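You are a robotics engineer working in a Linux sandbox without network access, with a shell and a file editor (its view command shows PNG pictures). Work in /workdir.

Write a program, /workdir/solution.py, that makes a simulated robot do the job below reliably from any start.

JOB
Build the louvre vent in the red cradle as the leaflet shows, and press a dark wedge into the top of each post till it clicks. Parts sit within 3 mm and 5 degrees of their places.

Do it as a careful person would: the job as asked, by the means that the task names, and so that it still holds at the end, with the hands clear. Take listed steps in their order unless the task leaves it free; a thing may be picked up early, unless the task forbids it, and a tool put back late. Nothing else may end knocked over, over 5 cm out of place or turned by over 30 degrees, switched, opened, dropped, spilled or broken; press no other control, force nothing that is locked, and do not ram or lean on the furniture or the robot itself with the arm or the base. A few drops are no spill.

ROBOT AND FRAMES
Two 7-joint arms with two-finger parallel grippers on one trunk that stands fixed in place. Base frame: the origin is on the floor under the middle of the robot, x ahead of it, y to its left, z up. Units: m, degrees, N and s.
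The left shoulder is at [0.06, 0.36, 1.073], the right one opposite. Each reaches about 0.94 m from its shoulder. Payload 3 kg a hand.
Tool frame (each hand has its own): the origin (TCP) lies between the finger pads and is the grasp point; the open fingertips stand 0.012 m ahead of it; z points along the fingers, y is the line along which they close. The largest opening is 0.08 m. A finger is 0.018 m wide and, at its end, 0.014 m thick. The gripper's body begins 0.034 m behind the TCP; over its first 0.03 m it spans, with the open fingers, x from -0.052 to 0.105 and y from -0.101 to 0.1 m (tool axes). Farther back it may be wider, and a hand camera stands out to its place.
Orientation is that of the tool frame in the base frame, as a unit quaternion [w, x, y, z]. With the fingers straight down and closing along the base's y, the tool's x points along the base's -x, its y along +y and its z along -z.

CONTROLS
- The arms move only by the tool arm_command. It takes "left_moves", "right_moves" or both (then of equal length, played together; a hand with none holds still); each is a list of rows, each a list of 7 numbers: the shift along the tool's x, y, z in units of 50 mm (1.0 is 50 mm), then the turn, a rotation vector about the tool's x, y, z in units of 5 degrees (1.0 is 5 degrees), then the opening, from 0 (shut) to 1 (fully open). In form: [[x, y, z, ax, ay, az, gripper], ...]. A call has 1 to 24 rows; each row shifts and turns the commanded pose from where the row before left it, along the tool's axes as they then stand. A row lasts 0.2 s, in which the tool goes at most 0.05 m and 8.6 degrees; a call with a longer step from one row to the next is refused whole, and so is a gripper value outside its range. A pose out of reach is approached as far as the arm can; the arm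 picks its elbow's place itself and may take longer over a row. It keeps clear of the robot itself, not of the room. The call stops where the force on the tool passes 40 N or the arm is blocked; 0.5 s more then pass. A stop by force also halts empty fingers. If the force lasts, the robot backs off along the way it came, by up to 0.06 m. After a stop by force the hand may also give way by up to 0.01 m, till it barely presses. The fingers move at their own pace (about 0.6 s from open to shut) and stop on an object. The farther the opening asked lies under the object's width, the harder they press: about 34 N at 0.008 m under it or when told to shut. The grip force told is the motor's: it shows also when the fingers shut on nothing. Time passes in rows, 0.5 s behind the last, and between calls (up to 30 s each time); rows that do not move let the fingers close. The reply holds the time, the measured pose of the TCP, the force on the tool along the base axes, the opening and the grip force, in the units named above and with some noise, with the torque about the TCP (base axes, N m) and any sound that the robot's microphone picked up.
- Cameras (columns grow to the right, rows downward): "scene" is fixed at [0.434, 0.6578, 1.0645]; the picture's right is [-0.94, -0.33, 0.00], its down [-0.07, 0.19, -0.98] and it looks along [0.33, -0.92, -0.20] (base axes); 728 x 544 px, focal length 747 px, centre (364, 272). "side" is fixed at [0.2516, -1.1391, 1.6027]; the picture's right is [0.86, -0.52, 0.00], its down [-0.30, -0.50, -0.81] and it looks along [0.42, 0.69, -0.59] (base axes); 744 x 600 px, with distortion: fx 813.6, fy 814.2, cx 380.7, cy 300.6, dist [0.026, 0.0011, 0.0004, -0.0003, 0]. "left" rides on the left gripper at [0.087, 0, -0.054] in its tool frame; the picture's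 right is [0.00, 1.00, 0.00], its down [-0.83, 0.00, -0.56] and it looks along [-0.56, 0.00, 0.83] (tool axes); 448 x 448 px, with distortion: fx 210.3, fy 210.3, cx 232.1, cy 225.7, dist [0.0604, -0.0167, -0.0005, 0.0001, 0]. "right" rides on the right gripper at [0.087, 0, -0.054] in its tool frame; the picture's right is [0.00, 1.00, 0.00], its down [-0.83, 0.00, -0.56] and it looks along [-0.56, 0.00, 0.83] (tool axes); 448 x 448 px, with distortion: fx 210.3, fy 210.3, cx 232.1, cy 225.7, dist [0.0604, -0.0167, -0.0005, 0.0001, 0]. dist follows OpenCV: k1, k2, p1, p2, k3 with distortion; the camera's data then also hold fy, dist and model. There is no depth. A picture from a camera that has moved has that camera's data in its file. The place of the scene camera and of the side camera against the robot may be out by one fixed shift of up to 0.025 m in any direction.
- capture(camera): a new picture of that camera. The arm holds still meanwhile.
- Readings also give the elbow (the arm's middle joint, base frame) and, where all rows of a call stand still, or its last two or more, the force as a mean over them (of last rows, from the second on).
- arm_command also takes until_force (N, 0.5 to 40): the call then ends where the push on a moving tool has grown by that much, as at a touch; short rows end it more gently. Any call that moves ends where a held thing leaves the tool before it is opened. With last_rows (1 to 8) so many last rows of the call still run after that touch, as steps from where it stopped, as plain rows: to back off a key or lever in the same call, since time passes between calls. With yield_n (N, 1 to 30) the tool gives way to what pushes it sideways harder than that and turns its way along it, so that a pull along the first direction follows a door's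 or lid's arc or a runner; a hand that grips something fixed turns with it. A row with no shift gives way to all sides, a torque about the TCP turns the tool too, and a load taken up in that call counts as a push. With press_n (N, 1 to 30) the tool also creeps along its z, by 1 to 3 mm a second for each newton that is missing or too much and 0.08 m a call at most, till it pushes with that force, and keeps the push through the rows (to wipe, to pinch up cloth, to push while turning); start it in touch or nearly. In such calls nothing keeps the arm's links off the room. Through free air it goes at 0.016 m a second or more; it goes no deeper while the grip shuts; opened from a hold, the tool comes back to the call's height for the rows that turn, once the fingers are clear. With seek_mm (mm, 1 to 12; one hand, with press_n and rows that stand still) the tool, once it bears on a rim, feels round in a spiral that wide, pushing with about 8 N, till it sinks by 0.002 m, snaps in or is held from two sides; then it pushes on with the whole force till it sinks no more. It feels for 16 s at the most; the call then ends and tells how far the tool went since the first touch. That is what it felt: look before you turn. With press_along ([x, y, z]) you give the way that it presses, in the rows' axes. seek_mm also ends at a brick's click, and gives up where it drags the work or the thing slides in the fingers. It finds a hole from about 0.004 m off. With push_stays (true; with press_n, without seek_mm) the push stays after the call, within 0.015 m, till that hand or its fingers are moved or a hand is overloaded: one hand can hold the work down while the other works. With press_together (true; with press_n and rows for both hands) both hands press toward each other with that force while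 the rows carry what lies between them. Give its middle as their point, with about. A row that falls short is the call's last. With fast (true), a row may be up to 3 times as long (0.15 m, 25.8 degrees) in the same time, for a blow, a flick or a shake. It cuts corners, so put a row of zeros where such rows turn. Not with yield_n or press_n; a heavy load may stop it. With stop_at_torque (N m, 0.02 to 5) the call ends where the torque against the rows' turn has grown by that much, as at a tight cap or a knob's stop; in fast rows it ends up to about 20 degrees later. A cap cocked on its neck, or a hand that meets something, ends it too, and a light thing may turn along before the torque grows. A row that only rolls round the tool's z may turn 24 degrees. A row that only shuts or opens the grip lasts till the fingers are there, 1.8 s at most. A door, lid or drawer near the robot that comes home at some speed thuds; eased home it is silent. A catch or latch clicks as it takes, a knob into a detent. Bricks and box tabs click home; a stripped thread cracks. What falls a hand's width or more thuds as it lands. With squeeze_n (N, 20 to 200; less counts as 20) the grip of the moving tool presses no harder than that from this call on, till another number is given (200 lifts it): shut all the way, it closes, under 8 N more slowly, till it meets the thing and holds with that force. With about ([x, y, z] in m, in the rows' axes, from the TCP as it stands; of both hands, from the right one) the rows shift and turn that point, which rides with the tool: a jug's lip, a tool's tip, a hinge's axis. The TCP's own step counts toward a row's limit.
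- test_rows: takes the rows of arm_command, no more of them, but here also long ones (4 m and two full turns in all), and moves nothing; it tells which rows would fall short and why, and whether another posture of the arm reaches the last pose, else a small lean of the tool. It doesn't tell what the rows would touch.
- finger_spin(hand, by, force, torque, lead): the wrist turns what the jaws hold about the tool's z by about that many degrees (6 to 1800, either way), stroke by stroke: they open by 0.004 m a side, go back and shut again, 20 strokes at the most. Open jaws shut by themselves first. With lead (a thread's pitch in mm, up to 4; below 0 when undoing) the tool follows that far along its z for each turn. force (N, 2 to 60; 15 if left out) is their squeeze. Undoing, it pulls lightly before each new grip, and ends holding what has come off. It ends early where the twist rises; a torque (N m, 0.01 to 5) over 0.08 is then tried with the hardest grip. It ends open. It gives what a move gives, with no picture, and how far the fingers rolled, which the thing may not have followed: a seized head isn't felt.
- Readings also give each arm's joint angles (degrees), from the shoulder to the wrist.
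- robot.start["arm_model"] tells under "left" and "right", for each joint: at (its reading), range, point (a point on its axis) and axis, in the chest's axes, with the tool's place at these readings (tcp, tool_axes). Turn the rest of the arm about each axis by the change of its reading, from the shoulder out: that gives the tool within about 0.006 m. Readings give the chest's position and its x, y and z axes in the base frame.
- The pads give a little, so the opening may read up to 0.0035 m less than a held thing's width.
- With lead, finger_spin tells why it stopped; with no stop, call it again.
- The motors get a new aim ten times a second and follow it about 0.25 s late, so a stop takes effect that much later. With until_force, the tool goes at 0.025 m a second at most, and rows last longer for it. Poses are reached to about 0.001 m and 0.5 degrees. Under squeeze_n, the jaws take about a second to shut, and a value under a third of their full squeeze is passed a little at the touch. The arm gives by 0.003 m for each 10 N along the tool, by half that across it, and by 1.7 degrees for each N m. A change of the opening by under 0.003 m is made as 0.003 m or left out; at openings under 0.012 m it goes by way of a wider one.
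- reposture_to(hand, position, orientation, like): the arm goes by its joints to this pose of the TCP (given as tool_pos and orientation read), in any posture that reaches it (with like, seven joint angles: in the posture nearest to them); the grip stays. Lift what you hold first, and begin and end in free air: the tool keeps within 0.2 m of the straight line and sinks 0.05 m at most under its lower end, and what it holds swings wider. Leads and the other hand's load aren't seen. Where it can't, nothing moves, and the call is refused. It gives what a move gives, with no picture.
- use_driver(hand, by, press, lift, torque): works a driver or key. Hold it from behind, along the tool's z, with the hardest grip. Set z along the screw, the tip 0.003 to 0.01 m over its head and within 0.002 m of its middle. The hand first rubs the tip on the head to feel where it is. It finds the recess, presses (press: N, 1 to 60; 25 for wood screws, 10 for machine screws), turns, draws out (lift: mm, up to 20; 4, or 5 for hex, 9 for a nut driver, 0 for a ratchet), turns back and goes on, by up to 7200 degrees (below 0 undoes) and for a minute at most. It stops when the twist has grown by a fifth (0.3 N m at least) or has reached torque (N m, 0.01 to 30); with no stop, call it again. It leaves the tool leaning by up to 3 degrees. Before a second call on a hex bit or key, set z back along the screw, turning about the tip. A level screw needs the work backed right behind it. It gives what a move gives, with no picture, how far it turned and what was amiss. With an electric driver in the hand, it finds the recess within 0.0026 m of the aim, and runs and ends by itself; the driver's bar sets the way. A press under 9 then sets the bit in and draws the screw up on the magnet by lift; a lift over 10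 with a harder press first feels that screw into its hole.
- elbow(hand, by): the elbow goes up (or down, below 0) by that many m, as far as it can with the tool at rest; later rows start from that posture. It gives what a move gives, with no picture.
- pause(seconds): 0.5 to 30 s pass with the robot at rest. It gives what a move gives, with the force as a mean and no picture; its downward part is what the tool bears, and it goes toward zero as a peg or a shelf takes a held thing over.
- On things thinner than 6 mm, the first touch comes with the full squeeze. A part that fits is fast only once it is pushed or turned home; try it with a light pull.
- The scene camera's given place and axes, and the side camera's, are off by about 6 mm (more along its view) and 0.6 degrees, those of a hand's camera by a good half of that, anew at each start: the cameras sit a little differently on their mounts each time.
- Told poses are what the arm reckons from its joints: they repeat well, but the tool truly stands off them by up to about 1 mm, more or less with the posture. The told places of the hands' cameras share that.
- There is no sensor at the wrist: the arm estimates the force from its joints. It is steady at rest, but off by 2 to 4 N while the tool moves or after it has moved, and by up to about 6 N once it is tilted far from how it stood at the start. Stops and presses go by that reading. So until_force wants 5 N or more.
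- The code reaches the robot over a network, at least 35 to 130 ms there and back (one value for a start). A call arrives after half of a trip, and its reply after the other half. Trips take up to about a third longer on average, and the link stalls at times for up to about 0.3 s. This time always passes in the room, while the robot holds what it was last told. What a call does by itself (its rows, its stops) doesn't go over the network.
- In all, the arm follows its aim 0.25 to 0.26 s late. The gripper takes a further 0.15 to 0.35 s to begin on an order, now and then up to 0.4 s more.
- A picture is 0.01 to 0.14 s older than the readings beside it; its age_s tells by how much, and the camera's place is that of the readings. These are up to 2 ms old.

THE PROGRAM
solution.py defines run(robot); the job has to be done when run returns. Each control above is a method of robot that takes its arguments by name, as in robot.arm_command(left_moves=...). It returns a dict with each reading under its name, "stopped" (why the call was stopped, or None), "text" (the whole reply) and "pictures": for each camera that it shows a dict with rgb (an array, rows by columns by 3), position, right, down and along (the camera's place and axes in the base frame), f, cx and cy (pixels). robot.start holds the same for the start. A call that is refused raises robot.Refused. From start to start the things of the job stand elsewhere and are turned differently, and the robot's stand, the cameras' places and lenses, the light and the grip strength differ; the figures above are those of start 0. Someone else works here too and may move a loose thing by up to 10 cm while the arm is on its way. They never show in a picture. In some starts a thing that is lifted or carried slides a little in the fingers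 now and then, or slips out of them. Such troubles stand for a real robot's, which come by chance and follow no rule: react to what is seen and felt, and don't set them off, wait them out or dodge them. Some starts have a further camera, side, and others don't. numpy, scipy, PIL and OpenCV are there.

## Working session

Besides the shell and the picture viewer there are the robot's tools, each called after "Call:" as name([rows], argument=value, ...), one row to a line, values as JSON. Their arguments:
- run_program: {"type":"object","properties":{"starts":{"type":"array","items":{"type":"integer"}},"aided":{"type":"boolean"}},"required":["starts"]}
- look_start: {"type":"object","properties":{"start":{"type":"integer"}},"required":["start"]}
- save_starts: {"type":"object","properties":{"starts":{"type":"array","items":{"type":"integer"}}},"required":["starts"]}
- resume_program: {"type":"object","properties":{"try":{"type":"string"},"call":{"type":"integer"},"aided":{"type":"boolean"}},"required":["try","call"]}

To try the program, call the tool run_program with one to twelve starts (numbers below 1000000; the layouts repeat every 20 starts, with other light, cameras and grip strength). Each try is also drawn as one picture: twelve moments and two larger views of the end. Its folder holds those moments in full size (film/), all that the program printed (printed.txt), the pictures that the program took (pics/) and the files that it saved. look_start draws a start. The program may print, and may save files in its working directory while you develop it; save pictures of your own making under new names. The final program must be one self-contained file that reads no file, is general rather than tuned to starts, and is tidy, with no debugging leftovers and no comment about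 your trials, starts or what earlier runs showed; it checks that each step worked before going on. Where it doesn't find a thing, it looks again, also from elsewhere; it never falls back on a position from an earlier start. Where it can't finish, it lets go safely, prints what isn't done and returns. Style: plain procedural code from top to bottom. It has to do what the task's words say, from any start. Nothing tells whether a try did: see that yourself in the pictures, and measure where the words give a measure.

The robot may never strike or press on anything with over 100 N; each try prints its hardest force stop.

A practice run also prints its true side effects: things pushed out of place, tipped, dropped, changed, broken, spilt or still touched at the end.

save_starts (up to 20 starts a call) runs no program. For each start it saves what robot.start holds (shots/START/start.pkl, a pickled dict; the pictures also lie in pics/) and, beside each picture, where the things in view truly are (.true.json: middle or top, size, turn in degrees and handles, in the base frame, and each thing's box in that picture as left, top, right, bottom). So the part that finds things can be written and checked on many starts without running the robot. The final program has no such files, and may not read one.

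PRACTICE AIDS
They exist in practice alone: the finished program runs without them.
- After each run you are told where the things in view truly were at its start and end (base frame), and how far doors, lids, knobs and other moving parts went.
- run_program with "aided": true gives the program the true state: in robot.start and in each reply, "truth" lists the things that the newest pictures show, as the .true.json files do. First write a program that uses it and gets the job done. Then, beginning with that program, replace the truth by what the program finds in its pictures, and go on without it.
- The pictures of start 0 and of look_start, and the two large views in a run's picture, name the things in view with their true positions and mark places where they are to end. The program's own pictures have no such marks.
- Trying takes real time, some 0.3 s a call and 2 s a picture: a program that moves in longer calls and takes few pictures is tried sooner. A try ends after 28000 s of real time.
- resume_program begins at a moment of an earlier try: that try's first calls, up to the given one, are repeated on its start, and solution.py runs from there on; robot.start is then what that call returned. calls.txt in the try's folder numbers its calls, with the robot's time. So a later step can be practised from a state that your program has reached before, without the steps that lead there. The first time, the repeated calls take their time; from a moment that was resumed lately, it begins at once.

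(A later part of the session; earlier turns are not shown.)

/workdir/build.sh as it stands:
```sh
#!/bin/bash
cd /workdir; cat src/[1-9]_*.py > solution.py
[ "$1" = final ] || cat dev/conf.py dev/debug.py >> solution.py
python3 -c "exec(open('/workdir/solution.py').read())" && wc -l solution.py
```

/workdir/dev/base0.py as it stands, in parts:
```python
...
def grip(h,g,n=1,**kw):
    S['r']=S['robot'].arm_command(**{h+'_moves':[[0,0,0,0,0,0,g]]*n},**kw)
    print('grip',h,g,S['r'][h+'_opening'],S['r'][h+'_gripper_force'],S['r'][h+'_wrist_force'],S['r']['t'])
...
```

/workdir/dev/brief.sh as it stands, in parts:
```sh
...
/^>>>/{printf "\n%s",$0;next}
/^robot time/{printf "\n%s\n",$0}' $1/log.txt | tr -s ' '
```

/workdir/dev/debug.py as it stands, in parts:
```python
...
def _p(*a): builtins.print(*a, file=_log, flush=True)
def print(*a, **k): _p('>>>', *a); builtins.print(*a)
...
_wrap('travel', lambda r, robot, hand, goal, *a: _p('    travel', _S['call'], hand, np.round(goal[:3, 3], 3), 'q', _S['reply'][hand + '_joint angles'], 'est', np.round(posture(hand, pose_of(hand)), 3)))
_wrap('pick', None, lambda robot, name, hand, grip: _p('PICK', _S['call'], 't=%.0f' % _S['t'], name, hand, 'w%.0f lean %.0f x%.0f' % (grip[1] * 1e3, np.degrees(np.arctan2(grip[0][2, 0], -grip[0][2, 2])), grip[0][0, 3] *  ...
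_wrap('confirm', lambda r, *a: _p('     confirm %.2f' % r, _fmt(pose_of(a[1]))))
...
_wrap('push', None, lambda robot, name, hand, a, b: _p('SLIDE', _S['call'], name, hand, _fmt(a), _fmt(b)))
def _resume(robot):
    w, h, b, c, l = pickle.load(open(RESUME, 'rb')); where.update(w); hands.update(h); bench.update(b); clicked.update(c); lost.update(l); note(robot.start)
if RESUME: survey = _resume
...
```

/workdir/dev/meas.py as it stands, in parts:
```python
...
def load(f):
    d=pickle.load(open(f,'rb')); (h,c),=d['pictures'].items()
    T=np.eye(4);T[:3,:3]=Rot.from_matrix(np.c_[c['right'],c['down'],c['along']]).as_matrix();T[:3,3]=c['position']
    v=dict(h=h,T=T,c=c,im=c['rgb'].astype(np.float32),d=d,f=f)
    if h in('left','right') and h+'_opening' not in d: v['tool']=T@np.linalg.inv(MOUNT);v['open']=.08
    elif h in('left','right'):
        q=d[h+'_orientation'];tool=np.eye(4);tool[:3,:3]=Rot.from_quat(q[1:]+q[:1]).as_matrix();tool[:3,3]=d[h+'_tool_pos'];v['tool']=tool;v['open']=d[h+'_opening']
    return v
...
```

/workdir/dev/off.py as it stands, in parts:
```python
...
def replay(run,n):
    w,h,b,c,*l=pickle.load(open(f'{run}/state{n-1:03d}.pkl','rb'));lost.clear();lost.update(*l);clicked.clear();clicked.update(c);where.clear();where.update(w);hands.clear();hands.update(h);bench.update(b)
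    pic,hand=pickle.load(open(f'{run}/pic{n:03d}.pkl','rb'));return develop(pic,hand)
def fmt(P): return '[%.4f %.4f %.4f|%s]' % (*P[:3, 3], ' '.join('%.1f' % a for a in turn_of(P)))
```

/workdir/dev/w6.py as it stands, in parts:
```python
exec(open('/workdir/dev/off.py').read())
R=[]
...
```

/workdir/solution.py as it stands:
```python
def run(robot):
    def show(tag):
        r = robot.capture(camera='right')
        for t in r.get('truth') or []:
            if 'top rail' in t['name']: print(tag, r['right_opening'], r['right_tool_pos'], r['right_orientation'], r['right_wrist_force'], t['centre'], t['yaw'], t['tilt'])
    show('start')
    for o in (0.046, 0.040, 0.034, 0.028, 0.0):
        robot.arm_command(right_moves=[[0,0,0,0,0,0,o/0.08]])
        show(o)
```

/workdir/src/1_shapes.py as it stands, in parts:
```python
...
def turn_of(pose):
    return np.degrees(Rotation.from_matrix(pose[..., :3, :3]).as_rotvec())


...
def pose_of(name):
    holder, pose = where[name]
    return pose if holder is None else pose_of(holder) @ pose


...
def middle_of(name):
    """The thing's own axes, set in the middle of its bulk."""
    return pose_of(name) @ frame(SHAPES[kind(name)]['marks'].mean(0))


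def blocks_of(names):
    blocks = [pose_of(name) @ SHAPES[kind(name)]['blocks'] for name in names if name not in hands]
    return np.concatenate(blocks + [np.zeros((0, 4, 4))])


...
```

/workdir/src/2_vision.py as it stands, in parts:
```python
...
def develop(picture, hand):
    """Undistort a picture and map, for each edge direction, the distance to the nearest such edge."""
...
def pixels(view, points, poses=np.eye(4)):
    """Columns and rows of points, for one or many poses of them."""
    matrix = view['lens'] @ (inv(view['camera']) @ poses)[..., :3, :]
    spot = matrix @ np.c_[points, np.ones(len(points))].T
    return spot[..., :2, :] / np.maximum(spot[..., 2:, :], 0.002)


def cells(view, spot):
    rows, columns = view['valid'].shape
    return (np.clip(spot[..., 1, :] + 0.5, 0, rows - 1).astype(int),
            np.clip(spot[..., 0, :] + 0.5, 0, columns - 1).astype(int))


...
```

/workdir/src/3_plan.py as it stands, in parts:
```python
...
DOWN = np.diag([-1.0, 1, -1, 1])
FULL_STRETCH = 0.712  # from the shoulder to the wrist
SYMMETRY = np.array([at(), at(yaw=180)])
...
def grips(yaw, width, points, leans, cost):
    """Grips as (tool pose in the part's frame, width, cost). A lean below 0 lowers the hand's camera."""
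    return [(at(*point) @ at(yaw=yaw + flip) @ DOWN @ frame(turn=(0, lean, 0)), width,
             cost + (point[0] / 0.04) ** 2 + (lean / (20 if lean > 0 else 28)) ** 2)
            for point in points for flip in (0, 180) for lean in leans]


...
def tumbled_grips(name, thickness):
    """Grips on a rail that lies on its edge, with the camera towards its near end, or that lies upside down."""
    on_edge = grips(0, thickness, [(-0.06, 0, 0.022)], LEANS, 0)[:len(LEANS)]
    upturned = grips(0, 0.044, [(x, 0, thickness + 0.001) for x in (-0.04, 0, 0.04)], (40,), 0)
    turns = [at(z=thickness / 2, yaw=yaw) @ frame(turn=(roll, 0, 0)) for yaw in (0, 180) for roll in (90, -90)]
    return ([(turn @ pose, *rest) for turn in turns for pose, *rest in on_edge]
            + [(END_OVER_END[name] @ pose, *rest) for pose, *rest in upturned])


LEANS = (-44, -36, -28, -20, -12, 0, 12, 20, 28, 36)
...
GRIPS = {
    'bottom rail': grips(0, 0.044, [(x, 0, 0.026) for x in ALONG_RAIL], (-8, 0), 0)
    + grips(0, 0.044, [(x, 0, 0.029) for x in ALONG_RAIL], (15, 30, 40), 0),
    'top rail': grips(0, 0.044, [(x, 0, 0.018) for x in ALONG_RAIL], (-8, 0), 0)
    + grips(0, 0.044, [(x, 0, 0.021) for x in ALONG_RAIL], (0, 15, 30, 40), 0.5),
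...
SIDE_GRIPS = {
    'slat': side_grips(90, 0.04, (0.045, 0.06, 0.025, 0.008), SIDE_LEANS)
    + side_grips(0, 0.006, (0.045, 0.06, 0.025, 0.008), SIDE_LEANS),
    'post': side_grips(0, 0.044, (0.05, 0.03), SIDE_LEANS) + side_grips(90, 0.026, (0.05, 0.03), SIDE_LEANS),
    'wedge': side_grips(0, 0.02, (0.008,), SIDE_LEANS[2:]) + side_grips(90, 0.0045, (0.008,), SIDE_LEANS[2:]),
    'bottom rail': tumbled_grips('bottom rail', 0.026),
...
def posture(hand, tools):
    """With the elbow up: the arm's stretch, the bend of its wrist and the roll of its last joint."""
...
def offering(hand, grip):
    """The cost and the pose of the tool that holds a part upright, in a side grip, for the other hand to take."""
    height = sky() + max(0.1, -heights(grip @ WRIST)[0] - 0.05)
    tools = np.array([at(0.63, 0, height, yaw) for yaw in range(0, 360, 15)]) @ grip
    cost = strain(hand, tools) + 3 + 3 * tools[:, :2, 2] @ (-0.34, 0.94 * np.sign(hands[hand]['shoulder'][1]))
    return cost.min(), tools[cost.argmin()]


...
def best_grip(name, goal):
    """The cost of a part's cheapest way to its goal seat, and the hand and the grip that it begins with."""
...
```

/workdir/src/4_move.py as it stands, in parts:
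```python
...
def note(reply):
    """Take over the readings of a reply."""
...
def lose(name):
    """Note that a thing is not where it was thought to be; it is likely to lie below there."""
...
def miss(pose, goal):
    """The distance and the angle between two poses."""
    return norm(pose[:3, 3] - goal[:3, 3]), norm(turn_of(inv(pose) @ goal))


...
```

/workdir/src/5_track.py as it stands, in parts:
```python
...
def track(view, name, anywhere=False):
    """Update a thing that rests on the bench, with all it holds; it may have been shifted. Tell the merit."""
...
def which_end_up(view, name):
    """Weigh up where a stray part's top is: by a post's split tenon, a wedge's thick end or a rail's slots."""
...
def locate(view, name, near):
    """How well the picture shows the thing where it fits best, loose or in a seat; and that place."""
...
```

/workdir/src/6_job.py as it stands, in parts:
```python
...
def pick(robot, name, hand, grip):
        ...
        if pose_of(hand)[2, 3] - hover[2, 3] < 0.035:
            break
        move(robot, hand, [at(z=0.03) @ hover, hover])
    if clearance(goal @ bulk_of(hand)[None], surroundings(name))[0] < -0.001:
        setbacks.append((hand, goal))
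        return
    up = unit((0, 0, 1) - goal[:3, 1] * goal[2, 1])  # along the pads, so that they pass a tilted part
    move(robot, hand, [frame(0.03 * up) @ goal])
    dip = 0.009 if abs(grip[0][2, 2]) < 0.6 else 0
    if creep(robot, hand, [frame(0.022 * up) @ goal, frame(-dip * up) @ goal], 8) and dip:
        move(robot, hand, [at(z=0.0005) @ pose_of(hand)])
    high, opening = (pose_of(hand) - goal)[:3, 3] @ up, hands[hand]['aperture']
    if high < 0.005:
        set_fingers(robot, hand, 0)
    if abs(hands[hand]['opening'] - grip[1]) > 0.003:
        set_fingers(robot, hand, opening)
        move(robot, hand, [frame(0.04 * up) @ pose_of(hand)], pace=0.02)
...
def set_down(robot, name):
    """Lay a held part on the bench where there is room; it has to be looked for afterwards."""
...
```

```bash
cd /workdir; python3 - <<'E'
def sub(f,a,b,n=1):
    s=open(f).read(); assert s.count(a)==n,(f,a,s.count(a)); open(f,'w').write(s.replace(a,b))
sub('src/6_job.py',"dip = 0.009 if abs(grip[0][2, 2]) < 0.6 else 0","dip = 0.009 if grip[0][2, 2] > -0.6 and 'rail' not in name else 0")
sub('src/3_plan.py',"    on_edge = grips(0, thickness, [(-0.06, 0, 0.022)], LEANS, 0)[:len(LEANS)]\n","    on_edge = [grip for grip in grips(0, thickness, [(-0.06, 0, 0.018)], (-20, -8, 0, 15, 30), 0) if grip[0][0, 0] < 0]\n")
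E
cat > dev/q1.py <<'E'
exec(open('/workdir/dev/off.py').read())
for name,n in (('top rail',189),('bottom rail',14)):
  for hand in ('right','left'):
    for i,g in enumerate(SIDE_GRIPS[name]):
        if 5<=i<20: continue
        v=replay('runs/021_start208',n)
        for h in hands: where[h]=None,at(.47,hands[h]['shoulder'][1]*1.25,1.08)@DOWN
        where[name]=hand,inv(g[0]); hands[hand].update(opening=g[1],width=g[1])
        c,T=offering(hand,g[0]); where[hand]=None,T
        goal=('bottom rail',0) if name=='top rail' else ('cradle',0)
        c2,h2,g2=best_grip(name,goal)
        print(name,hand,i,'cost %.1f offer %.1f'%(g[2],c),np.round(T[:3,3],2),np.round(T[:3,2],2),np.round(posture(hand,T),2),'taker %.1f'%c2,h2,np.round(g2[0][:3,3],3),'lean %.0f'%np.degrees(np.arccos(-g2[0][2,2])))
E
python3 dev/q1.py
```

```text
top rail right 0 cost 2.8 offer 0.0 [ 0.57 -0.02  1.02] [ 0.34  0.94 -0.  ] [  0.43  67.87 -61.02] taker 42.6 left [0.   0.   0.02] lean 0
top rail right 1 cost 2.3 offer 0.0 [ 0.57 -0.    1.02] [ 0.39  0.92 -0.  ] [  0.43  65.11 -63.33] taker 43.1 left [0.02 0.   0.02] lean 0
top rail right 2 cost 2.2 offer 0.0 [ 0.57 -0.    1.02] [ 0.26  0.97 -0.  ] [  0.44  69.63 -58.75] taker 43.1 left [0.02 0.   0.02] lean 0
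top rail right 3 cost 2.8 offer 0.0 [0.57 0.01 1.02] [ 0.26  0.97 -0.  ] [  0.45  68.42 -58.85] taker inf left [-0.06  0.    0.02] lean 8
top rail right 4 cost 4.5 offer 0.0 [0.57 0.03 1.02] [ 0.26  0.97 -0.  ] [  0.46  67.24 -58.63] taker inf left [-0.06  0.    0.02] lean 8
top rail right 20 cost 5.0 offer 1.3 [0.64 0.04 1.12] [0.17 0.62 0.77] [   0.54  113.6  -151.14] taker 42.4 left [0.   0.   0.02] lean 0
top rail right 21 cost 5.0 offer 1.3 [ 0.62 -0.04  1.12] [0.17 0.62 0.77] [   0.5   119.99 -150.82] taker 42.4 left [0.   0.   0.02] lean 0
top rail right 22 cost 4.0 offer 1.3 [0.63 0.   1.12] [0.17 0.62 0.77] [   0.52  116.92 -151.03] taker 43.4 left [-0.02  0.    0.02] lean 0
top rail right 23 cost 4.0 offer 1.3 [ 0.63 -0.    1.12] [0.17 0.62 0.77] [   0.52  116.92 -151.03] taker 43.4 left [0.02 0.   0.02] lean 0
top rail right 24 cost 5.0 offer 1.3 [ 0.62 -0.04  1.12] [0.17 0.62 0.77] [   0.5   119.99 -150.82] taker 42.4 left [0.   0.   0.02] lean 0
top rail right 25 cost 5.0 offer 1.3 [0.64 0.04 1.12] [0.17 0.62 0.77] [   0.54  113.6  -151.14] taker 42.4 left [0.   0.   0.02] lean 0
top rail left 0 cost 2.8 offer 1.0 [0.63 0.06 1.02] [ 0.82 -0.57 -0.  ] [ 0.44 54.7  97.71] taker 1.2 right [0.   0.   0.02] lean 0
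top rail left 1 cost 2.3 offer 1.0 [0.63 0.06 1.02] [ 0.92 -0.39 -0.  ] [ 0.44 54.33 84.97] taker 1.5 right [0.   0.   0.02] lean 8
top rail left 2 cost 2.2 offer 0.9 [0.64 0.06 1.02] [ 0.87 -0.5  -0.  ] [ 0.45 53.14 93.33] taker 1.7 right [0.02 0.   0.02] lean 0
top rail left 3 cost 2.8 offer 0.9 [0.66 0.06 1.02] [ 0.87 -0.5  -0.  ] [ 0.47 51.98 93.61] taker inf right [-0.06  0.    0.02] lean 8
top rail left 4 cost 4.5 offer 0.9 [0.67 0.05 1.02] [ 0.87 -0.5  -0.  ] [ 0.48 50.74 93.49] taker inf right [-0.06  0.    0.02] lean 8
top rail left 20 cost 5.0 offer 1.3 [ 0.64 -0.04  1.12] [ 0.17 -0.62  0.77] [   0.54  113.6  -151.14] taker 1.0 right [0.   0.   0.02] lean 0
top rail left 21 cost 5.0 offer 1.3 [0.62 0.04 1.12] [ 0.17 -0.62  0.77] [   0.5   119.99 -150.82] taker 1.0 right [0.   0.   0.02] lean 0
top rail left 22 cost 4.0 offer 1.3 [ 0.63 -0.    1.12] [ 0.17 -0.62  0.77] [   0.52  116.92 -151.03] taker 2.0 right [-0.02  0.    0.02] lean 0
top rail left 23 cost 4.0 offer 1.3 [0.63 0.   1.12] [ 0.17 -0.62  0.77] [   0.52  116.92 -151.03] taker 2.0 right [0.02 0.   0.02] lean 0
top rail left 24 cost 5.0 offer 1.3 [0.62 0.04 1.12] [ 0.17 -0.62  0.77] [   0.5   119.99 -150.82] taker 1.0 right [0.   0.   0.02] lean 0
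top rail left 25 cost 5.0 offer 1.3 [ 0.64 -0.04  1.12] [ 0.17 -0.62  0.77] [   0.54  113.6  -151.14] taker 1.0 right [0.   0.   0.02] lean 0
bottom rail right 0 cost 2.8 offer 0.0 [ 0.57 -0.02  1.  ] [ 0.34  0.94 -0.  ] [  0.43  69.   -62.57] taker 42.5 left [0.   0.   0.03] lean 0
bottom rail right 1 cost 2.3 offer 0.0 [ 0.57 -0.    1.  ] [ 0.39  0.92 -0.  ] [  0.43  66.4  -64.83] taker 42.9 left [0.02 0.   0.03] lean 0
bottom rail right 2 cost 2.2 offer 0.0 [ 0.57 -0.    1.  ] [ 0.26  0.97 -0.  ] [  0.45  70.6  -60.3 ] taker 43.0 left [0.02 0.   0.03] lean 0
bottom rail right 3 cost 2.8 offer 0.0 [0.57 0.01 1.  ] [ 0.26  0.97 -0.  ] [  0.45  69.41 -60.37] taker inf left [-0.06  0.    0.03] lean 8
bottom rail right 4 cost 4.5 offer 0.0 [0.57 0.03 1.  ] [ 0.26  0.97 -0.  ] [  0.46  68.24 -60.1 ] taker inf left [-0.06  0.    0.03] lean 8
bottom rail right 20 cost 5.0 offer 1.3 [0.64 0.04 1.1 ] [0.17 0.62 0.77] [   0.55  114.91 -151.99] taker 42.3 left [0.   0.   0.03] lean 0
bottom rail right 21 cost 5.0 offer 1.3 [ 0.62 -0.04  1.1 ] [0.17 0.62 0.77] [   0.5   121.31 -151.95] taker 42.3 left [0.   0.   0.03] lean 0
bottom rail right 22 cost 4.0 offer 1.3 [0.63 0.   1.1 ] [0.17 0.62 0.77] [   0.52  118.24 -152.01] taker 42.9 left [-0.02  0.    0.03] lean 0
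bottom rail right 23 cost 4.0 offer 1.3 [ 0.63 -0.    1.1 ] [0.17 0.62 0.77] [   0.52  118.24 -152.01] taker 42.9 left [0.02 0.   0.03] lean 0
bottom rail right 24 cost 5.0 offer 1.3 [ 0.62 -0.04  1.1 ] [0.17 0.62 0.77] [   0.5   121.31 -151.95] taker 42.3 left [0.   0.   0.03] lean 0
bottom rail right 25 cost 5.0 offer 1.3 [0.64 0.04 1.1 ] [0.17 0.62 0.77] [   0.55  114.91 -151.99] taker 42.3 left [0.   0.   0.03] lean 0
bottom rail left 0 cost 2.8 offer 1.0 [0.63 0.06 1.  ] [ 0.82 -0.57 -0.  ] [ 0.44 56.67 97.1 ] taker 1.4 right [0.   0.   0.03] lean 0
bottom rail left 1 cost 2.3 offer 1.0 [0.63 0.06 1.  ] [ 0.92 -0.39 -0.  ] [ 0.43 56.32 85.42] taker 1.8 right [0.   0.   0.03] lean 8
bottom rail left 2 cost 2.2 offer 0.8 [0.64 0.06 1.  ] [ 0.87 -0.5  -0.  ] [ 0.45 55.09 93.01] taker 1.9 right [0.02 0.   0.03] lean 0
bottom rail left 3 cost 2.8 offer 0.9 [0.66 0.06 1.  ] [ 0.87 -0.5  -0.  ] [ 0.47 53.86 93.27] taker inf right [-0.06  0.    0.03] lean 8
bottom rail left 4 cost 4.5 offer 0.9 [0.67 0.05 1.  ] [ 0.87 -0.5  -0.  ] [ 0.48 52.56 93.17] taker inf right [-0.06  0.    0.03] lean 8
bottom rail left 20 cost 5.0 offer 1.3 [ 0.64 -0.04  1.1 ] [ 0.17 -0.62  0.77] [   0.55  114.91 -151.99] taker 1.2 right [0.   0.   0.03] lean 0
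bottom rail left 21 cost 5.0 offer 1.3 [0.62 0.04 1.1 ] [ 0.17 -0.62  0.77] [   0.5   121.31 -151.95] taker 1.2 right [0.   0.   0.03] lean 0
bottom rail left 22 cost 4.0 offer 1.3 [ 0.63 -0.    1.1 ] [ 0.17 -0.62  0.77] [   0.52  118.24 -152.01] taker 1.8 right [-0.02  0.    0.03] lean 0
bottom rail left 23 cost 4.0 offer 1.3 [0.63 0.   1.1 ] [ 0.17 -0.62  0.77] [   0.52  118.24 -152.01] taker 1.8 right [0.02 0.   0.03] lean 0
bottom rail left 24 cost 5.0 offer 1.3 [0.62 0.04 1.1 ] [ 0.17 -0.62  0.77] [   0.5   121.31 -151.95] taker 1.2 right [0.   0.   0.03] lean 0
bottom rail left 25 cost 5.0 offer 1.3 [ 0.64 -0.04  1.1 ] [ 0.17 -0.62  0.77] [   0.55  114.91 -151.99] taker 1.2 right [0.   0.   0.03] lean 0
```

```bash
cd /workdir; python3 - <<'E'
def sub(f,a,b,n=1):
    s=open(f).read(); assert s.count(a)==n,(f,a,s.count(a)); open(f,'w').write(s.replace(a,b))
sub('src/3_plan.py',"    on_edge = [grip for grip in grips(0, thickness, [(-0.06, 0, 0.018)], (-20, -8, 0, 15, 30), 0) if grip[0][0, 0] < 0]\n","    on_edge = [grip for grip in grips(0, thickness, [(-0.06, 0, 0.018)], (-28, -14, 0), 0) if grip[0][0, 0] < 0]\n")
E
cat > dev/q2.py <<'E'
exec(open('/workdir/dev/off.py').read())
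for n in (201,203,205,207,219,222,259,264,331):
    v=replay('runs/021_start208',n); end_for_end['top rail']=0; lost.add('top rail')
    t=time.time(); w,pl=locate(v,'top rail',(pose_of('top rail'),.4,180)); where['top rail']=pl
    print(n,'%.2f'%w,np.round(middle_of('top rail')[:3,3]*1e3),np.round(pose_of('top rail')[:3,2],2),'%.1fs'%(time.time()-t))
E
python3 dev/q2.py
cat > dev/q3.py <<'E'
exec(open('/workdir/dev/off.py').read())
import re
for run in sorted(glob.glob('runs/021_*')+glob.glob('runs/019_*')):
    L=open(run+'/log.txt').read().split('\n'); out=[]
    for i,l in enumerate(L):
        m=re.match(r'PICK \d+ t=\d+ (\w+ rail)',l)
        if not m or run.endswith('208') and i>360: continue
        name=m.group(1); ns=[int(x.split()[1]) for x in L[i:i+9] if x.startswith('   look')][:2]
        for n in ns:
            v=replay(run,n)
            if where[name][0] is not None: continue
            track(v,name); end_for_end[name]=0; z=pose_of(name)[2,2]; P=where[name]
            which_end_up(v,name); e=end_for_end[name]*np.sign(pose_of(name)[2,2]*z)
            s='%s %.2f'%(name[0],e)
            if n==ns[0]:
                where[name]=P; end_for_end[name]=0; lost.add(name); w,pl=locate(v,name,(pose_of(name),.4,180)); s+=' (%.2f z%.0f)'%(w,pl[1][2,2])
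            out.append(s)
    print(run[5:],' | '.join(out),flush=True)
E
timeout 560 python3 dev/q3.py
```

```text
201 0.95 [ 880. -536.  760.] [0.05 1.   0.01] 3.3s
203 0.76 [ 881. -538.  757.] [-0.05 -1.   -0.  ] 3.2s
205 0.73 [ 881. -536.  759.] [0.06 1.   0.01] 3.3s
207 0.73 [ 879. -538.  758.] [-0.05 -1.   -0.  ] 3.1s
219 0.92 [ 878. -537.  761.] [ 0.06  1.   -0.03] 3.3s
222 0.75 [ 877. -528.  765.] [-0.1  -0.99 -0.03] 3.7s
259 0.89 [ 885. -533.  758.] [0.06 0.99 0.11] 3.2s
264 0.30 [ 802. -233.  792.] [-0.77 -0.64 -0.  ] 2.3s
331 0.97 [ 880. -535.  762.] [-0.05 -1.   -0.02] 3.3s
019_start21 b 0.49 (0.88 z1) | b 0.52 | t 0.69 (0.96 z1) | t 0.87
019_start44 b 0.41 (0.88 z1) | b 0.53 | t 0.70 (0.95 z1) | t 0.85
019_start50 b 0.47 (0.92 z1) | b 0.53 | t 0.67 (0.94 z1) | t 0.71
019_start52 b 0.40 (0.91 z1) | b 0.56 | t 0.66 (0.94 z1) | t 0.88
019_start53 b 0.48 (0.94 z1) | b 0.55 | t 0.68 (0.96 z1) | t 0.87
019_start54 b 0.43 (0.88 z1) | b 0.52 | b 0.45 (0.91 z1) | b 0.51 | t 0.66 (0.93 z1) | t 0.88
019_start56 b 0.35 (0.84 z1) | b 0.47 | t 0.64 (0.92 z1) | t 0.86 | t 0.65 (0.92 z1) | t 0.84
019_start57 b 0.46 (0.91 z1) | b 0.54 | b 0.48 (0.89 z1) | b 0.17 | b 0.11 (0.89 z1) | b 0.26 | b 0.50 (0.93 z1) | b 0.55 | t 0.66 (0.93 z1) | t 0.88
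021_start200 b 0.17 (0.78 z-1) | b 0.53 | t 0.79 (0.95 z1) | t 0.90
021_start203 b 0.45 (0.91 z1) | b 0.55 | t 0.67 (0.94 z1) | t 0.88
021_start205 b 0.43 (0.91 z1) | b 0.53 | t 0.67 (0.94 z1) | t 0.81
021_start206 b 0.38 (0.86 z1) | b 0.54 | t 0.66 (0.92 z1) | t 0.87
021_start208 b 0.56 (0.87 z1) | b 0.51 | t 0.67 (0.94 z1) | t 0.70
021_start210 b 0.52 (0.94 z1) | b 0.55 | t 0.77 (0.96 z1) | t 0.80 | t 0.75 (0.95 z1) | t 0.88 | t 0.74 (0.95 z1) | t 0.86
021_start211 b 0.46 (0.90 z1) | b 0.53 | t 0.88 (0.97 z1) | t 0.88
021_start212 b 0.47 (0.91 z1) | b 0.54 | t 0.69 (0.96 z1) | t 0.88
021_start213 b 0.50 (0.94 z1) | b 0.56 | t 0.69 (0.96 z1) | t 0.89
021_start215 b 0.36 (0.83 z1) | b 0.50 | t 0.62 (0.91 z1) | t 0.71
021_start217 b 0.39 (0.88 z1) | b 0.50 | t 0.65 (0.92 z1) | t 0.86 | t 0.65 (0.92 z1) | t 0.87
021_start218 b 0.50 (0.93 z1) | b 0.55 | t 0.67 (0.96 z1) | t 0.80
```

```bash
cd /workdir; cat dev/conf.py; python3 - <<'E'
s=open('dev/debug.py').read()
s=s.replace("def _resume(robot):","""_adv = advance
def advance(robot, name, goal):
    if name in FLIP:
        FLIP.remove(name); _p('>>> TESTFLIP', name)
        where[name] = None, pose_of(name) @ END_OVER_END[name]
        for _ in range(4):
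            if where[name][0] is None: _adv(robot, name, goal)
        giver = where[name][0]
        for _ in range(4):
            if where[name][0] == giver: _adv(robot, name, goal)
        set_down(robot, name); _p('>>> TESTFLIP done')
    else: _adv(robot, name, goal)
def _resume(robot):""")
s=s.replace("lost.update(l); note(robot.start)","lost.update(l); note(robot.start); [lose(n) for n in list(lost)]")
open('dev/debug.py','w').write(s)
E
cat > dev/conf.py <<'E'


DROP = {}
MAXDROPS = 2
DROPROWS = (3, 14)
SEED = 0
FLIP = []
RESUME = '/workdir/runs/021_start208/state200.pkl'
E
./build.sh
```

```text
DROP = {}; MAXDROPS = 4; DROPROWS = (3, 8); SEED = 0; RESUME = None
1696 solution.py
```

Call:
resume_program(try="021_start208", call=200)

```text
start 208: the program ran to its end; ended at 495 s after 60 calls; force stops 0; side effects: lv upper on the floor; picture: runs/023_start208/film.png
truly, at the start (base frame, m): red vent cradle middle [0.758, -0.16, 0.755], turned 71.0 degrees; dark bottom rail middle [0.837, -0.405, 0.762], turned 173.0 degrees; light top rail middle [0.882, -0.54, 0.758], turned -2.0 degrees; pale slat middle [0.814, 0.257, 0.804], turned -45.0 degrees; pale slat middle [0.813, 0.213, 0.804], turned -45.0 degrees; pale slat middle [0.813, 0.169, 0.804], turned -45.0 degrees; pale slat middle [0.813, 0.125, 0.804], turned -45.0 degrees; pale slat middle [0.813, 0.081, 0.804], turned -45.0 degrees; tenoned post middle [0.631, 0.137, 0.753], turned -179.0 degrees; tenoned post middle [0.733, 0.079, 0.812], turned -90.0 degrees; dark wedge middle [0.733, 0.194, 0.773], turned -90.0 degrees; dark wedge middle [0.733, 0.144, 0.773], turned -90.0 degrees; slat rack middle [0.773, 0.169, 0.754], turned -90.0 degrees; orange work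 shirt middle [0.773, 0.53, 0.751], its own corners (two of the hem, then the upper outer ends) [[0.93, 0.576, 0.748], [0.93, 0.484, 0.75], [0.828, 0.43, 0.75], [0.828, 0.631, 0.75]], the middle of its top edge [0.956, 0.53, 0.742], 29% lying open
truly, at the end (base frame, m): red vent cradle middle [0.758, -0.16, 0.755], turned 71.0 degrees; dark bottom rail middle [0.758, -0.16, 0.773], turned -109.0 degrees; light top rail middle [0.442, 0.375, 0.01], turned 5.0 degrees; pale slat middle [0.736, -0.224, 0.825], turned -64.0 degrees; pale slat middle [0.747, -0.192, 0.825], turned -64.0 degrees; pale slat middle [0.758, -0.16, 0.825], turned -64.0 degrees; pale slat middle [0.78, -0.095, 0.825], turned -64.0 degrees; pale slat middle [0.769, -0.128, 0.825], turned -64.0 degrees; tenoned post middle [0.795, -0.053, 0.829], turned 71.0 degrees; tenoned post middle [0.721, -0.267, 0.829], turned -108.0 degrees; dark wedge middle [0.734, 0.195, 0.773], turned -90.0 degrees; dark wedge middle [0.734, 0.145, 0.773], turned -90.0 degrees
the right arm fell short
the right arm fell short
the right arm fell short
the right arm fell short
the right arm fell short
the right arm fell short
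the right arm fell short
the right arm fell short
the right arm fell short
the right arm fell short
the right arm fell short
Not done, because the top rail does not come to sit: top rail on bottom rail, wedge on top rail
```

```bash
cd /workdir; head -40 runs/023_start208/log.txt | cut -c1-230; tail -25 runs/023_start208/log.txt | head -12 | cut -c1-230
```

```text
FIND 0 top rail
    travel 1 right [ 0.74  -0.538  0.966] q [-3.3, 34.0, -14.4, 86.5, 9.5, 60.9, -19.9] est [  0.624  60.513 -14.876]
   look 2 right t=415 faint 16
     discover top rail right 0.96 [0.8800 -0.5261 0.7609|90.5 -1.9 -2.9]
     locate top rail 0.96 None
PICK 2 t=415 top rail right w20 lean 0 x-60 z10 [0.8800 -0.5261 0.7609|90.5 -1.9 -2.9]
    travel 3 right [ 0.82  -0.533  0.919] q [-6.0, 55.7, -12.5, 55.6, 11.0, 70.6, -14.1] est [ 0.697 70.278 -9.969]
   look 4 right t=420 faint 13
     fit top rail    0.94 (e0.96 c0.91 L499) d [ 0.4 -1.8 -0.7] mm [-0.1 -0.   0.1] deg
     discover top rail right 0.08 [0.9336 -0.5295 0.7591|87.2 -2.5 -2.2]
     end_up [0.96, 0.0, 0.96, 0.0] 0.0 
   look 6 right t=423 faint 12
     fit top rail    0.95 (e0.97 c0.95 L610) d [1.4 0.5 0.8] mm [-0.4  0.   0. ] deg
     end_up [0.97, 0.0, 0.97, 0.0] 0.0 
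    follow 8 right err [-0.2 -0.1  0.3] [ 0.1 -0.   0.1] F [-0.7  0.   1.7] o 0.042 
    fingers right 0 -> 0.0199 41.0 [-0.2  0.3  1.6]
    follow 12 right err [ 23.3 -54.8  -1. ] [-30.4  -5.    2.4] F [ 0.4  3.2 -0.8] o 0.0199 
    follow 13 right err [ 23.  -52.6  -0.4] [-28.8  -4.8   2.3] F [ 0.6  4.2 -1.4] o 0.0199 
>>> the right arm fell short
    follow 16 right err [ 22.1 -51.4  -0. ] [-28.1  -4.8   2.4] F [1.  2.4 0. ] o 0.0199 
    follow 17 right err [ 21.7 -48.7  -0.2] [-26.7  -4.2   2.4] F [1.7 3.6 0.5] o 0.0199 
>>> the right arm fell short
    follow 20 right err [ 21.1 -47.8   0.5] [-25.5  -4.    3. ] F [ 2.7  4.2 -0.5] o 0.0199 
    follow 21 right err [ 20.1 -45.1   1.2] [-23.5  -3.6   3. ] F [-0.6  4.3  0.1] o 0.0199 
>>> the right arm fell short
    follow 24 right err [ 17.9 -40.6   1.5] [-20.7  -2.7   3.1] F [1.7 3.2 0.4] o 0.0199 
    follow 25 right err [ 16.1 -36.1   2.2] [-17.2  -2.1   3.8] F [0.8 3.7 0.5] o 0.0199 
>>> the right arm fell short
    follow 28 right err [ 14.4 -32.6   2.8] [-14.5  -1.7   4.2] F [ 0.9  3.8 -0.2] o 0.0199 
    follow 29 right err [ 14.  -30.3   2.1] [-13.   -1.9   4. ] F [-0.2  5.5  1. ] o 0.0199 
>>> the right arm fell short
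    follow 32 right err [ 12.4 -27.9   1.7] [-10.9  -1.5   4.5] F [ 1.5  2.7 -0.5] o 0.0199 
    follow 33 right err [ 11.7 -25.2   1.8] [-9.5 -1.   4.4] F [ 0.9  4.7 -0.1] o 0.0199 
>>> the right arm fell short
    follow 36 right err [ 11.5 -24.8   1.2] [-8.5 -1.2  4.4] F [ 1.   2.2 -0.7] o 0.0199 
    follow 37 right err [ 10.3 -22.7   0.8] [-7.6 -1.2  4.4] F [-0.1  3.6  0.4] o 0.0199 
>>> the right arm fell short
    follow 40 right err [ 10.2 -22.4   0.8] [-7.4 -1.   4.5] F [ 1.8  5.3 -1.1] o 0.0199 
    follow 41 right err [  9.9 -21.8   0.5] [-6.8 -1.2  4.4] F [ 1.   2.8 -2.4] o 0.0199 
>>> the right arm fell short
>>> the right arm fell short
>>> Not done, because the top rail does not come to sit: top rail on bottom rail, wedge on top rail
SETDOWN top rail
    travel 56 right [ 0.608 -0.046  0.799] q [46.8, 39.0, -17.6, 107.5, 19.3, 36.1, -112.2] est [   0.547   34.322 -100.131]
    follow 57 right err [0.4 0.7 8.8] [-0.1  0.2 -0.1] F [0.1 2.2 4.1] o 0.0199 TOUCH
    fingers right 0.04 -> 0.04 0.3 [0.1 2.2 3.3]
      HEARD thud
    travel 60 right [ 0.47 -0.45  1.08] q [26.0, -28.0, -35.1, 140.4, -17.5, 63.9, 2.0] est [  0.395  61.5   -12.341]
  END left None 
  END right None 
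  END leaflet None [1.0231 -0.2201 0.7768|-0.1 -0.1 -87.9]
  END cradle None [0.7582 -0.1589 0.7562|-0.2 0.1 -109.1]
```

View /workdir/runs/023_start208/film.png

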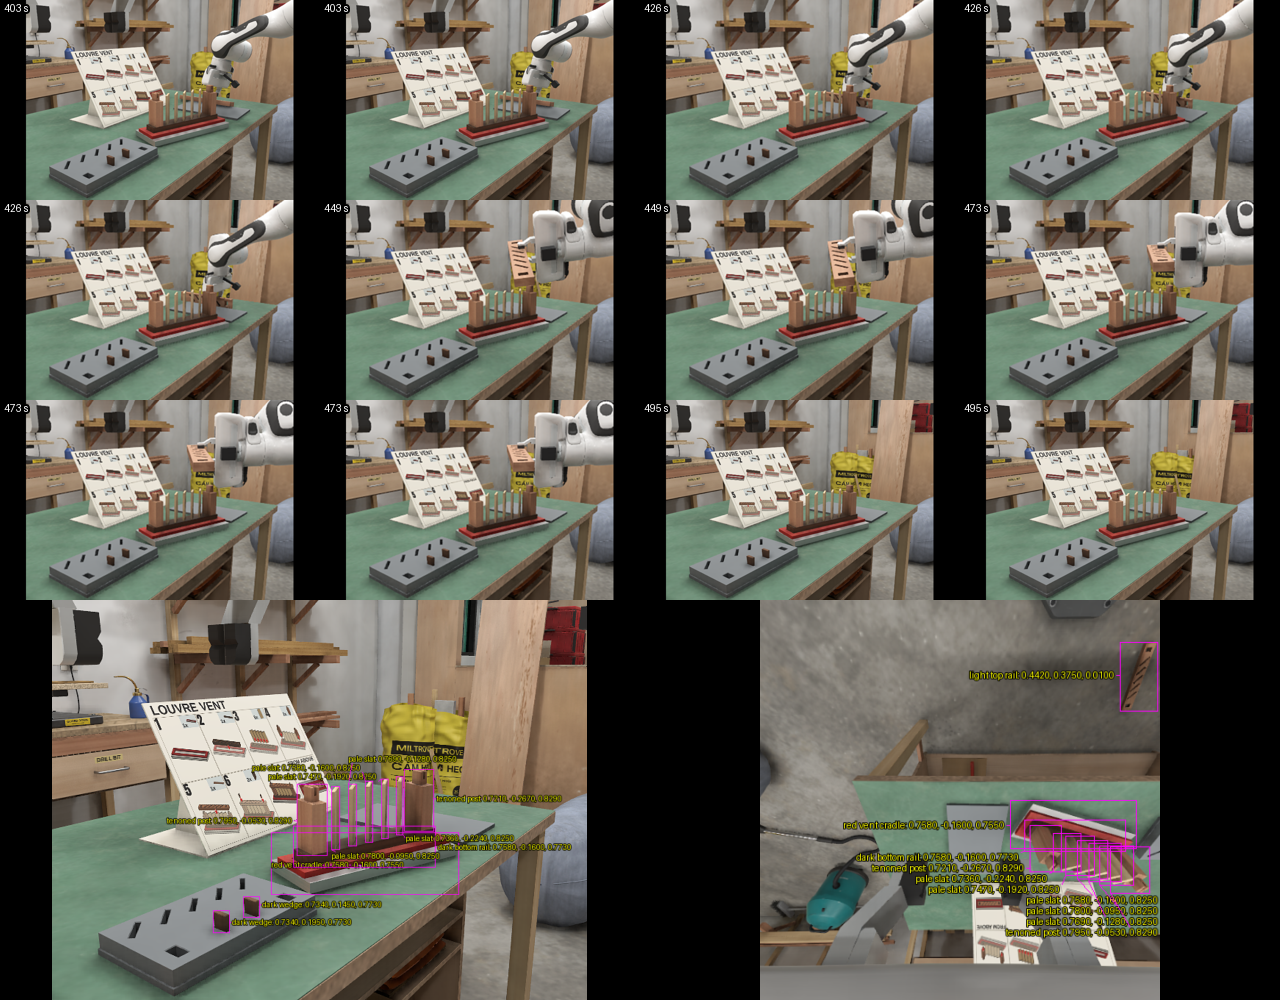

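```bash
cd /workdir; cat > dev/q4.py <<'E'
exec(open('/workdir/dev/off.py').read())
done=set()
for run in sorted(glob.glob('runs/0[12]*_start*'),reverse=True):
    k=int(run.split('start')[1])%20
    if k in done or not glob.glob(run+'/pic002.pkl') or not glob.glob(run+'/pic007.pkl') and not glob.glob(run+'/pic009.pkl'): continue
    try:
        ns=sorted(int(f[-7:-4]) for f in glob.glob(run+'/pic[0-9]*.pkl'))
        replay(run,ns[5]); H={h:dict(hands[h]) for h in hands}; c,r=pose_of('cradle'),pose_of('rack')
    except Exception as e: continue
    out=[]
    for n in ns[:2]:
        w,h,b,*_=pickle.load(open(f'{run}/state{n-1:03d}.pkl','rb')); where.update({a:w[a] for a in hands}); hands.update({a:dict(H[a],opening=.08) for a in H})
        pic,hand=pickle.load(open(f'{run}/pic{n:03d}.pkl','rb')); v=develop(pic,hand)
        X,Y=np.meshgrid(np.arange(.35,.8,.005),v['camera'][1,3]+np.arange(-.15,.15,.01),indexing='ij')
        t=v['tint'][cells(v,pixels(v,np.c_[X.ravel(),Y.ravel(),0*X.ravel()+.74]))].reshape(*X.shape,3)
        g=(abs(t[...,0])<.08)&(abs(t[...,1])<.08)
        out.append(X[np.argmax(g.mean(1)>.3),0])
    done.add(k); print(k,run[5:],np.round(out,3),'cradle',np.round(c[:2,3],2),'rack',np.round(r[:2,3],2),'min x of fixtures %.2f'%min((b[0,3]-abs(b[0,:3]).sum()) for b in blocks_of(['cradle','rack'])))
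E
python3 dev/q4.py | sort -n; python3 - <<'E'
import pickle,glob
print(sorted(glob.glob('/workdir/runs/023_start208/state*')))
E
```

```text
0 021_start200 [0.55 0.55] cradle [ 0.73 -0.2 ] rack [0.75 0.06] min x of fixtures 0.56
1 019_start21 [0.56 0.56] cradle [ 0.7  -0.25] rack [0.72 0.07] min x of fixtures 0.55
2 016_start42 [0.56 0.56] cradle [ 0.71 -0.18] rack [0.73 0.17] min x of fixtures 0.60
3 021_start203 [0.6 0.6] cradle [ 0.79 -0.16] rack [0.77 0.13] min x of fixtures 0.63
4 019_start44 [0.56 0.55] cradle [ 0.71 -0.19] rack [0.71 0.18] min x of fixtures 0.56
5 021_start205 [0.6 0.6] cradle [ 0.81 -0.2 ] rack [0.79 0.18] min x of fixtures 0.64
6 021_start206 [0.56 0.56] cradle [ 0.75 -0.06] rack [0.74 0.22] min x of fixtures 0.59
7 016_start47 [0.56 0.56] cradle [ 0.75 -0.16] rack [0.71 0.16] min x of fixtures 0.58
8 021_start208 [0.6 0.6] cradle [ 0.76 -0.16] rack [0.77 0.17] min x of fixtures 0.65
9 017_start49 [0.56 0.56] cradle [ 0.72 -0.08] rack [0.73 0.22] min x of fixtures 0.64
10 021_start210 [0.56 0.56] cradle [ 0.75 -0.19] rack [0.72 0.18] min x of fixtures 0.60
11 021_start211 [0.56 0.56] cradle [0.77 0.01] rack [0.72 0.28] min x of fixtures 0.60
12 021_start212 [0.56 0.56] cradle [ 0.74 -0.22] rack [0.72 0.07] min x of fixtures 0.61
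13 021_start213 [0.56 0.56] cradle [ 0.73 -0.15] rack [0.73 0.17] min x of fixtures 0.57
14 019_start54 [0.56 0.56] cradle [ 0.78 -0.12] rack [0.72 0.21] min x of fixtures 0.61
15 021_start215 [0.6 0.6] cradle [ 0.75 -0.11] rack [0.77 0.22] min x of fixtures 0.63
16 019_start56 [0.56 0.56] cradle [ 0.78 -0.21] rack [0.72 0.07] min x of fixtures 0.62
17 021_start217 [0.56 0.56] cradle [ 0.76 -0.12] rack [0.73 0.21] min x of fixtures 0.66
18 021_start218 [0.6 0.6] cradle [ 0.84 -0.17] rack [0.77 0.13] min x of fixtures 0.69
19 014_start39 [0.56 0.56] cradle [ 0.74 -0.23] rack [0.72 0.11] min x of fixtures 0.62
['/workdir/runs/023_start208/state001.pkl', '/workdir/runs/023_start208/state003.pkl', '/workdir/runs/023_start208/state005.pkl']
```

```bash
cd /workdir; tail -62 runs/023_start208/calls.txt | head -16; cat > dev/probe.py <<'E'


def run(robot):
    np.set_printoptions(suppress=True, precision=2, linewidth=200)
    w, h, b, c, l = pickle.load(open('/workdir/runs/023_start208/state005.pkl', 'rb')); where.update(w); hands.update(h); bench.update(b); note(robot.start)
    print(hands['right']['joints'], pose_of('right'), robot.start['right_elbow'], robot.start['text'][:600])
    grip = [g for g in SIDE_GRIPS['top rail'] if abs(g[0][2, 2]) < .1]
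    for g in grip:
        c, T = offering('right', g[0])
        if miss(T, pose_of('right'))[1] < 36: break
    D = inv(pose_of('right')) @ T
    print(T, robot.test_rows(right_moves=[[*(D[:3, 3] / .05), *(turn_of(D) / 5), 0]])['text'][:900])
E
(cat src/[1-6]_*.py; echo "import pickle"; cat dev/probe.py) > solution.py
```

```text
199 412.8 s elbow
200 414.1 s arm_command
201 414.9 s arm_command
202 414.9 s capture
203 419.8 s arm_command
204 419.8 s capture
205 423.1 s arm_command
206 423.2 s capture
207 424.2 s arm_command
208 426.4 s arm_command
209 427.6 s arm_command
210 428.9 s arm_command
211 434.4 s arm_command
212 437.4 s arm_command
213 438.4 s arm_command
214 439.3 s elbow
```

Call:
resume_program(try="023_start208", call=212)

```text
start 208: the program ran to its end; ended at 437 s after 1 calls; force stops 0; side effects: lv upper is still touched; picture: runs/024_start208/film.png
truly, at the start (base frame, m): red vent cradle middle [0.758, -0.16, 0.755], turned 71.0 degrees; dark bottom rail middle [0.837, -0.405, 0.762], turned 173.0 degrees; light top rail middle [0.882, -0.54, 0.758], turned -2.0 degrees; pale slat middle [0.814, 0.257, 0.804], turned -45.0 degrees; pale slat middle [0.813, 0.213, 0.804], turned -45.0 degrees; pale slat middle [0.813, 0.169, 0.804], turned -45.0 degrees; pale slat middle [0.813, 0.125, 0.804], turned -45.0 degrees; pale slat middle [0.813, 0.081, 0.804], turned -45.0 degrees; tenoned post middle [0.631, 0.137, 0.753], turned -179.0 degrees; tenoned post middle [0.733, 0.079, 0.812], turned -90.0 degrees; dark wedge middle [0.733, 0.194, 0.773], turned -90.0 degrees; dark wedge middle [0.733, 0.144, 0.773], turned -90.0 degrees; slat rack middle [0.773, 0.169, 0.754], turned -90.0 degrees; orange work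 shirt middle [0.773, 0.53, 0.751], its own corners (two of the hem, then the upper outer ends) [[0.93, 0.576, 0.748], [0.93, 0.484, 0.75], [0.828, 0.43, 0.75], [0.828, 0.631, 0.75]], the middle of its top edge [0.956, 0.53, 0.742], 29% lying open
truly, at the end (base frame, m): red vent cradle middle [0.758, -0.16, 0.755], turned 71.0 degrees; dark bottom rail middle [0.758, -0.16, 0.773], turned -109.0 degrees; light top rail middle [0.651, -0.066, 0.983], turned 126.0 degrees; pale slat middle [0.736, -0.224, 0.825], turned -64.0 degrees; pale slat middle [0.747, -0.192, 0.825], turned -64.0 degrees; pale slat middle [0.758, -0.16, 0.825], turned -64.0 degrees; pale slat middle [0.78, -0.095, 0.825], turned -64.0 degrees; pale slat middle [0.769, -0.128, 0.825], turned -64.0 degrees; tenoned post middle [0.795, -0.053, 0.829], turned 71.0 degrees; tenoned post middle [0.721, -0.267, 0.829], turned -108.0 degrees; dark wedge middle [0.734, 0.195, 0.773], turned -90.0 degrees; dark wedge middle [0.734, 0.145, 0.773], turned -90.0 degrees; slat rack middle [0.774, 0.17, 0.754], turned -90.0 degrees; vent rail board middle [0.809, -0.423, 0.744], turned -91.0 degrees
[67.1, 17.3, -47.0, 125.9, 163.6, 39.9, 84.7] [[ 0.51  0.09  0.85  0.67]
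 [-0.71 -0.5   0.48 -0.12]
 [ 0.48 -0.86 -0.19  1.02]
 [ 0.    0.    0.    1.  ]] [0.1729, -0.2481, 1.3579] t: 437.3
left_tool_pos: [0.4698, 0.4505, 1.0802]
left_orientation: [-0.001, -0.001, 1.0, 0.0]
left_wrist_force: [0.6, 1.2, 0.1]
left_wrist_torque: [-0.26, 0.17, 0.15]
left_opening: 0.0641
left_gripper_force: 0.1
left_joint angles: [-19.5, -22.8, 6.6, 140.8, 2.8, 61.9, -14.7]
left_elbow: [0.019, 0.336, 1.3959]
right_tool_pos: [0.6683, -0.1157, 1.0151]
right_orientation: [-0.452, 0.743, -0.209, 0.447]
right_wrist_force: [0.5, 2.8, 0.3]
right_wrist_torque: [-0.24, 0.3, -0.32]
right_opening: 0.0199
right_gripper_force: 40.8
right_joint angles: [67.1, 17.3, -47.0, 125.9, 163.6, 39.9, 84.7]
right_el
[[ 0.47 -0.    0.88  0.61]
 [-0.88  0.    0.47 -0.06]
 [-0.   -1.   -0.    1.02]
 [ 0.    0.    0.    1.  ]] right hand would fall short: row 1 (row 1: joint 5 at its end (1 is at the shoulder); short by 0.077 m and 30.0 degrees; no clear posture reaches the last pose from here; it does with the tool turned by [7.0, -13.0, 0.0] degrees about the base axes)
```

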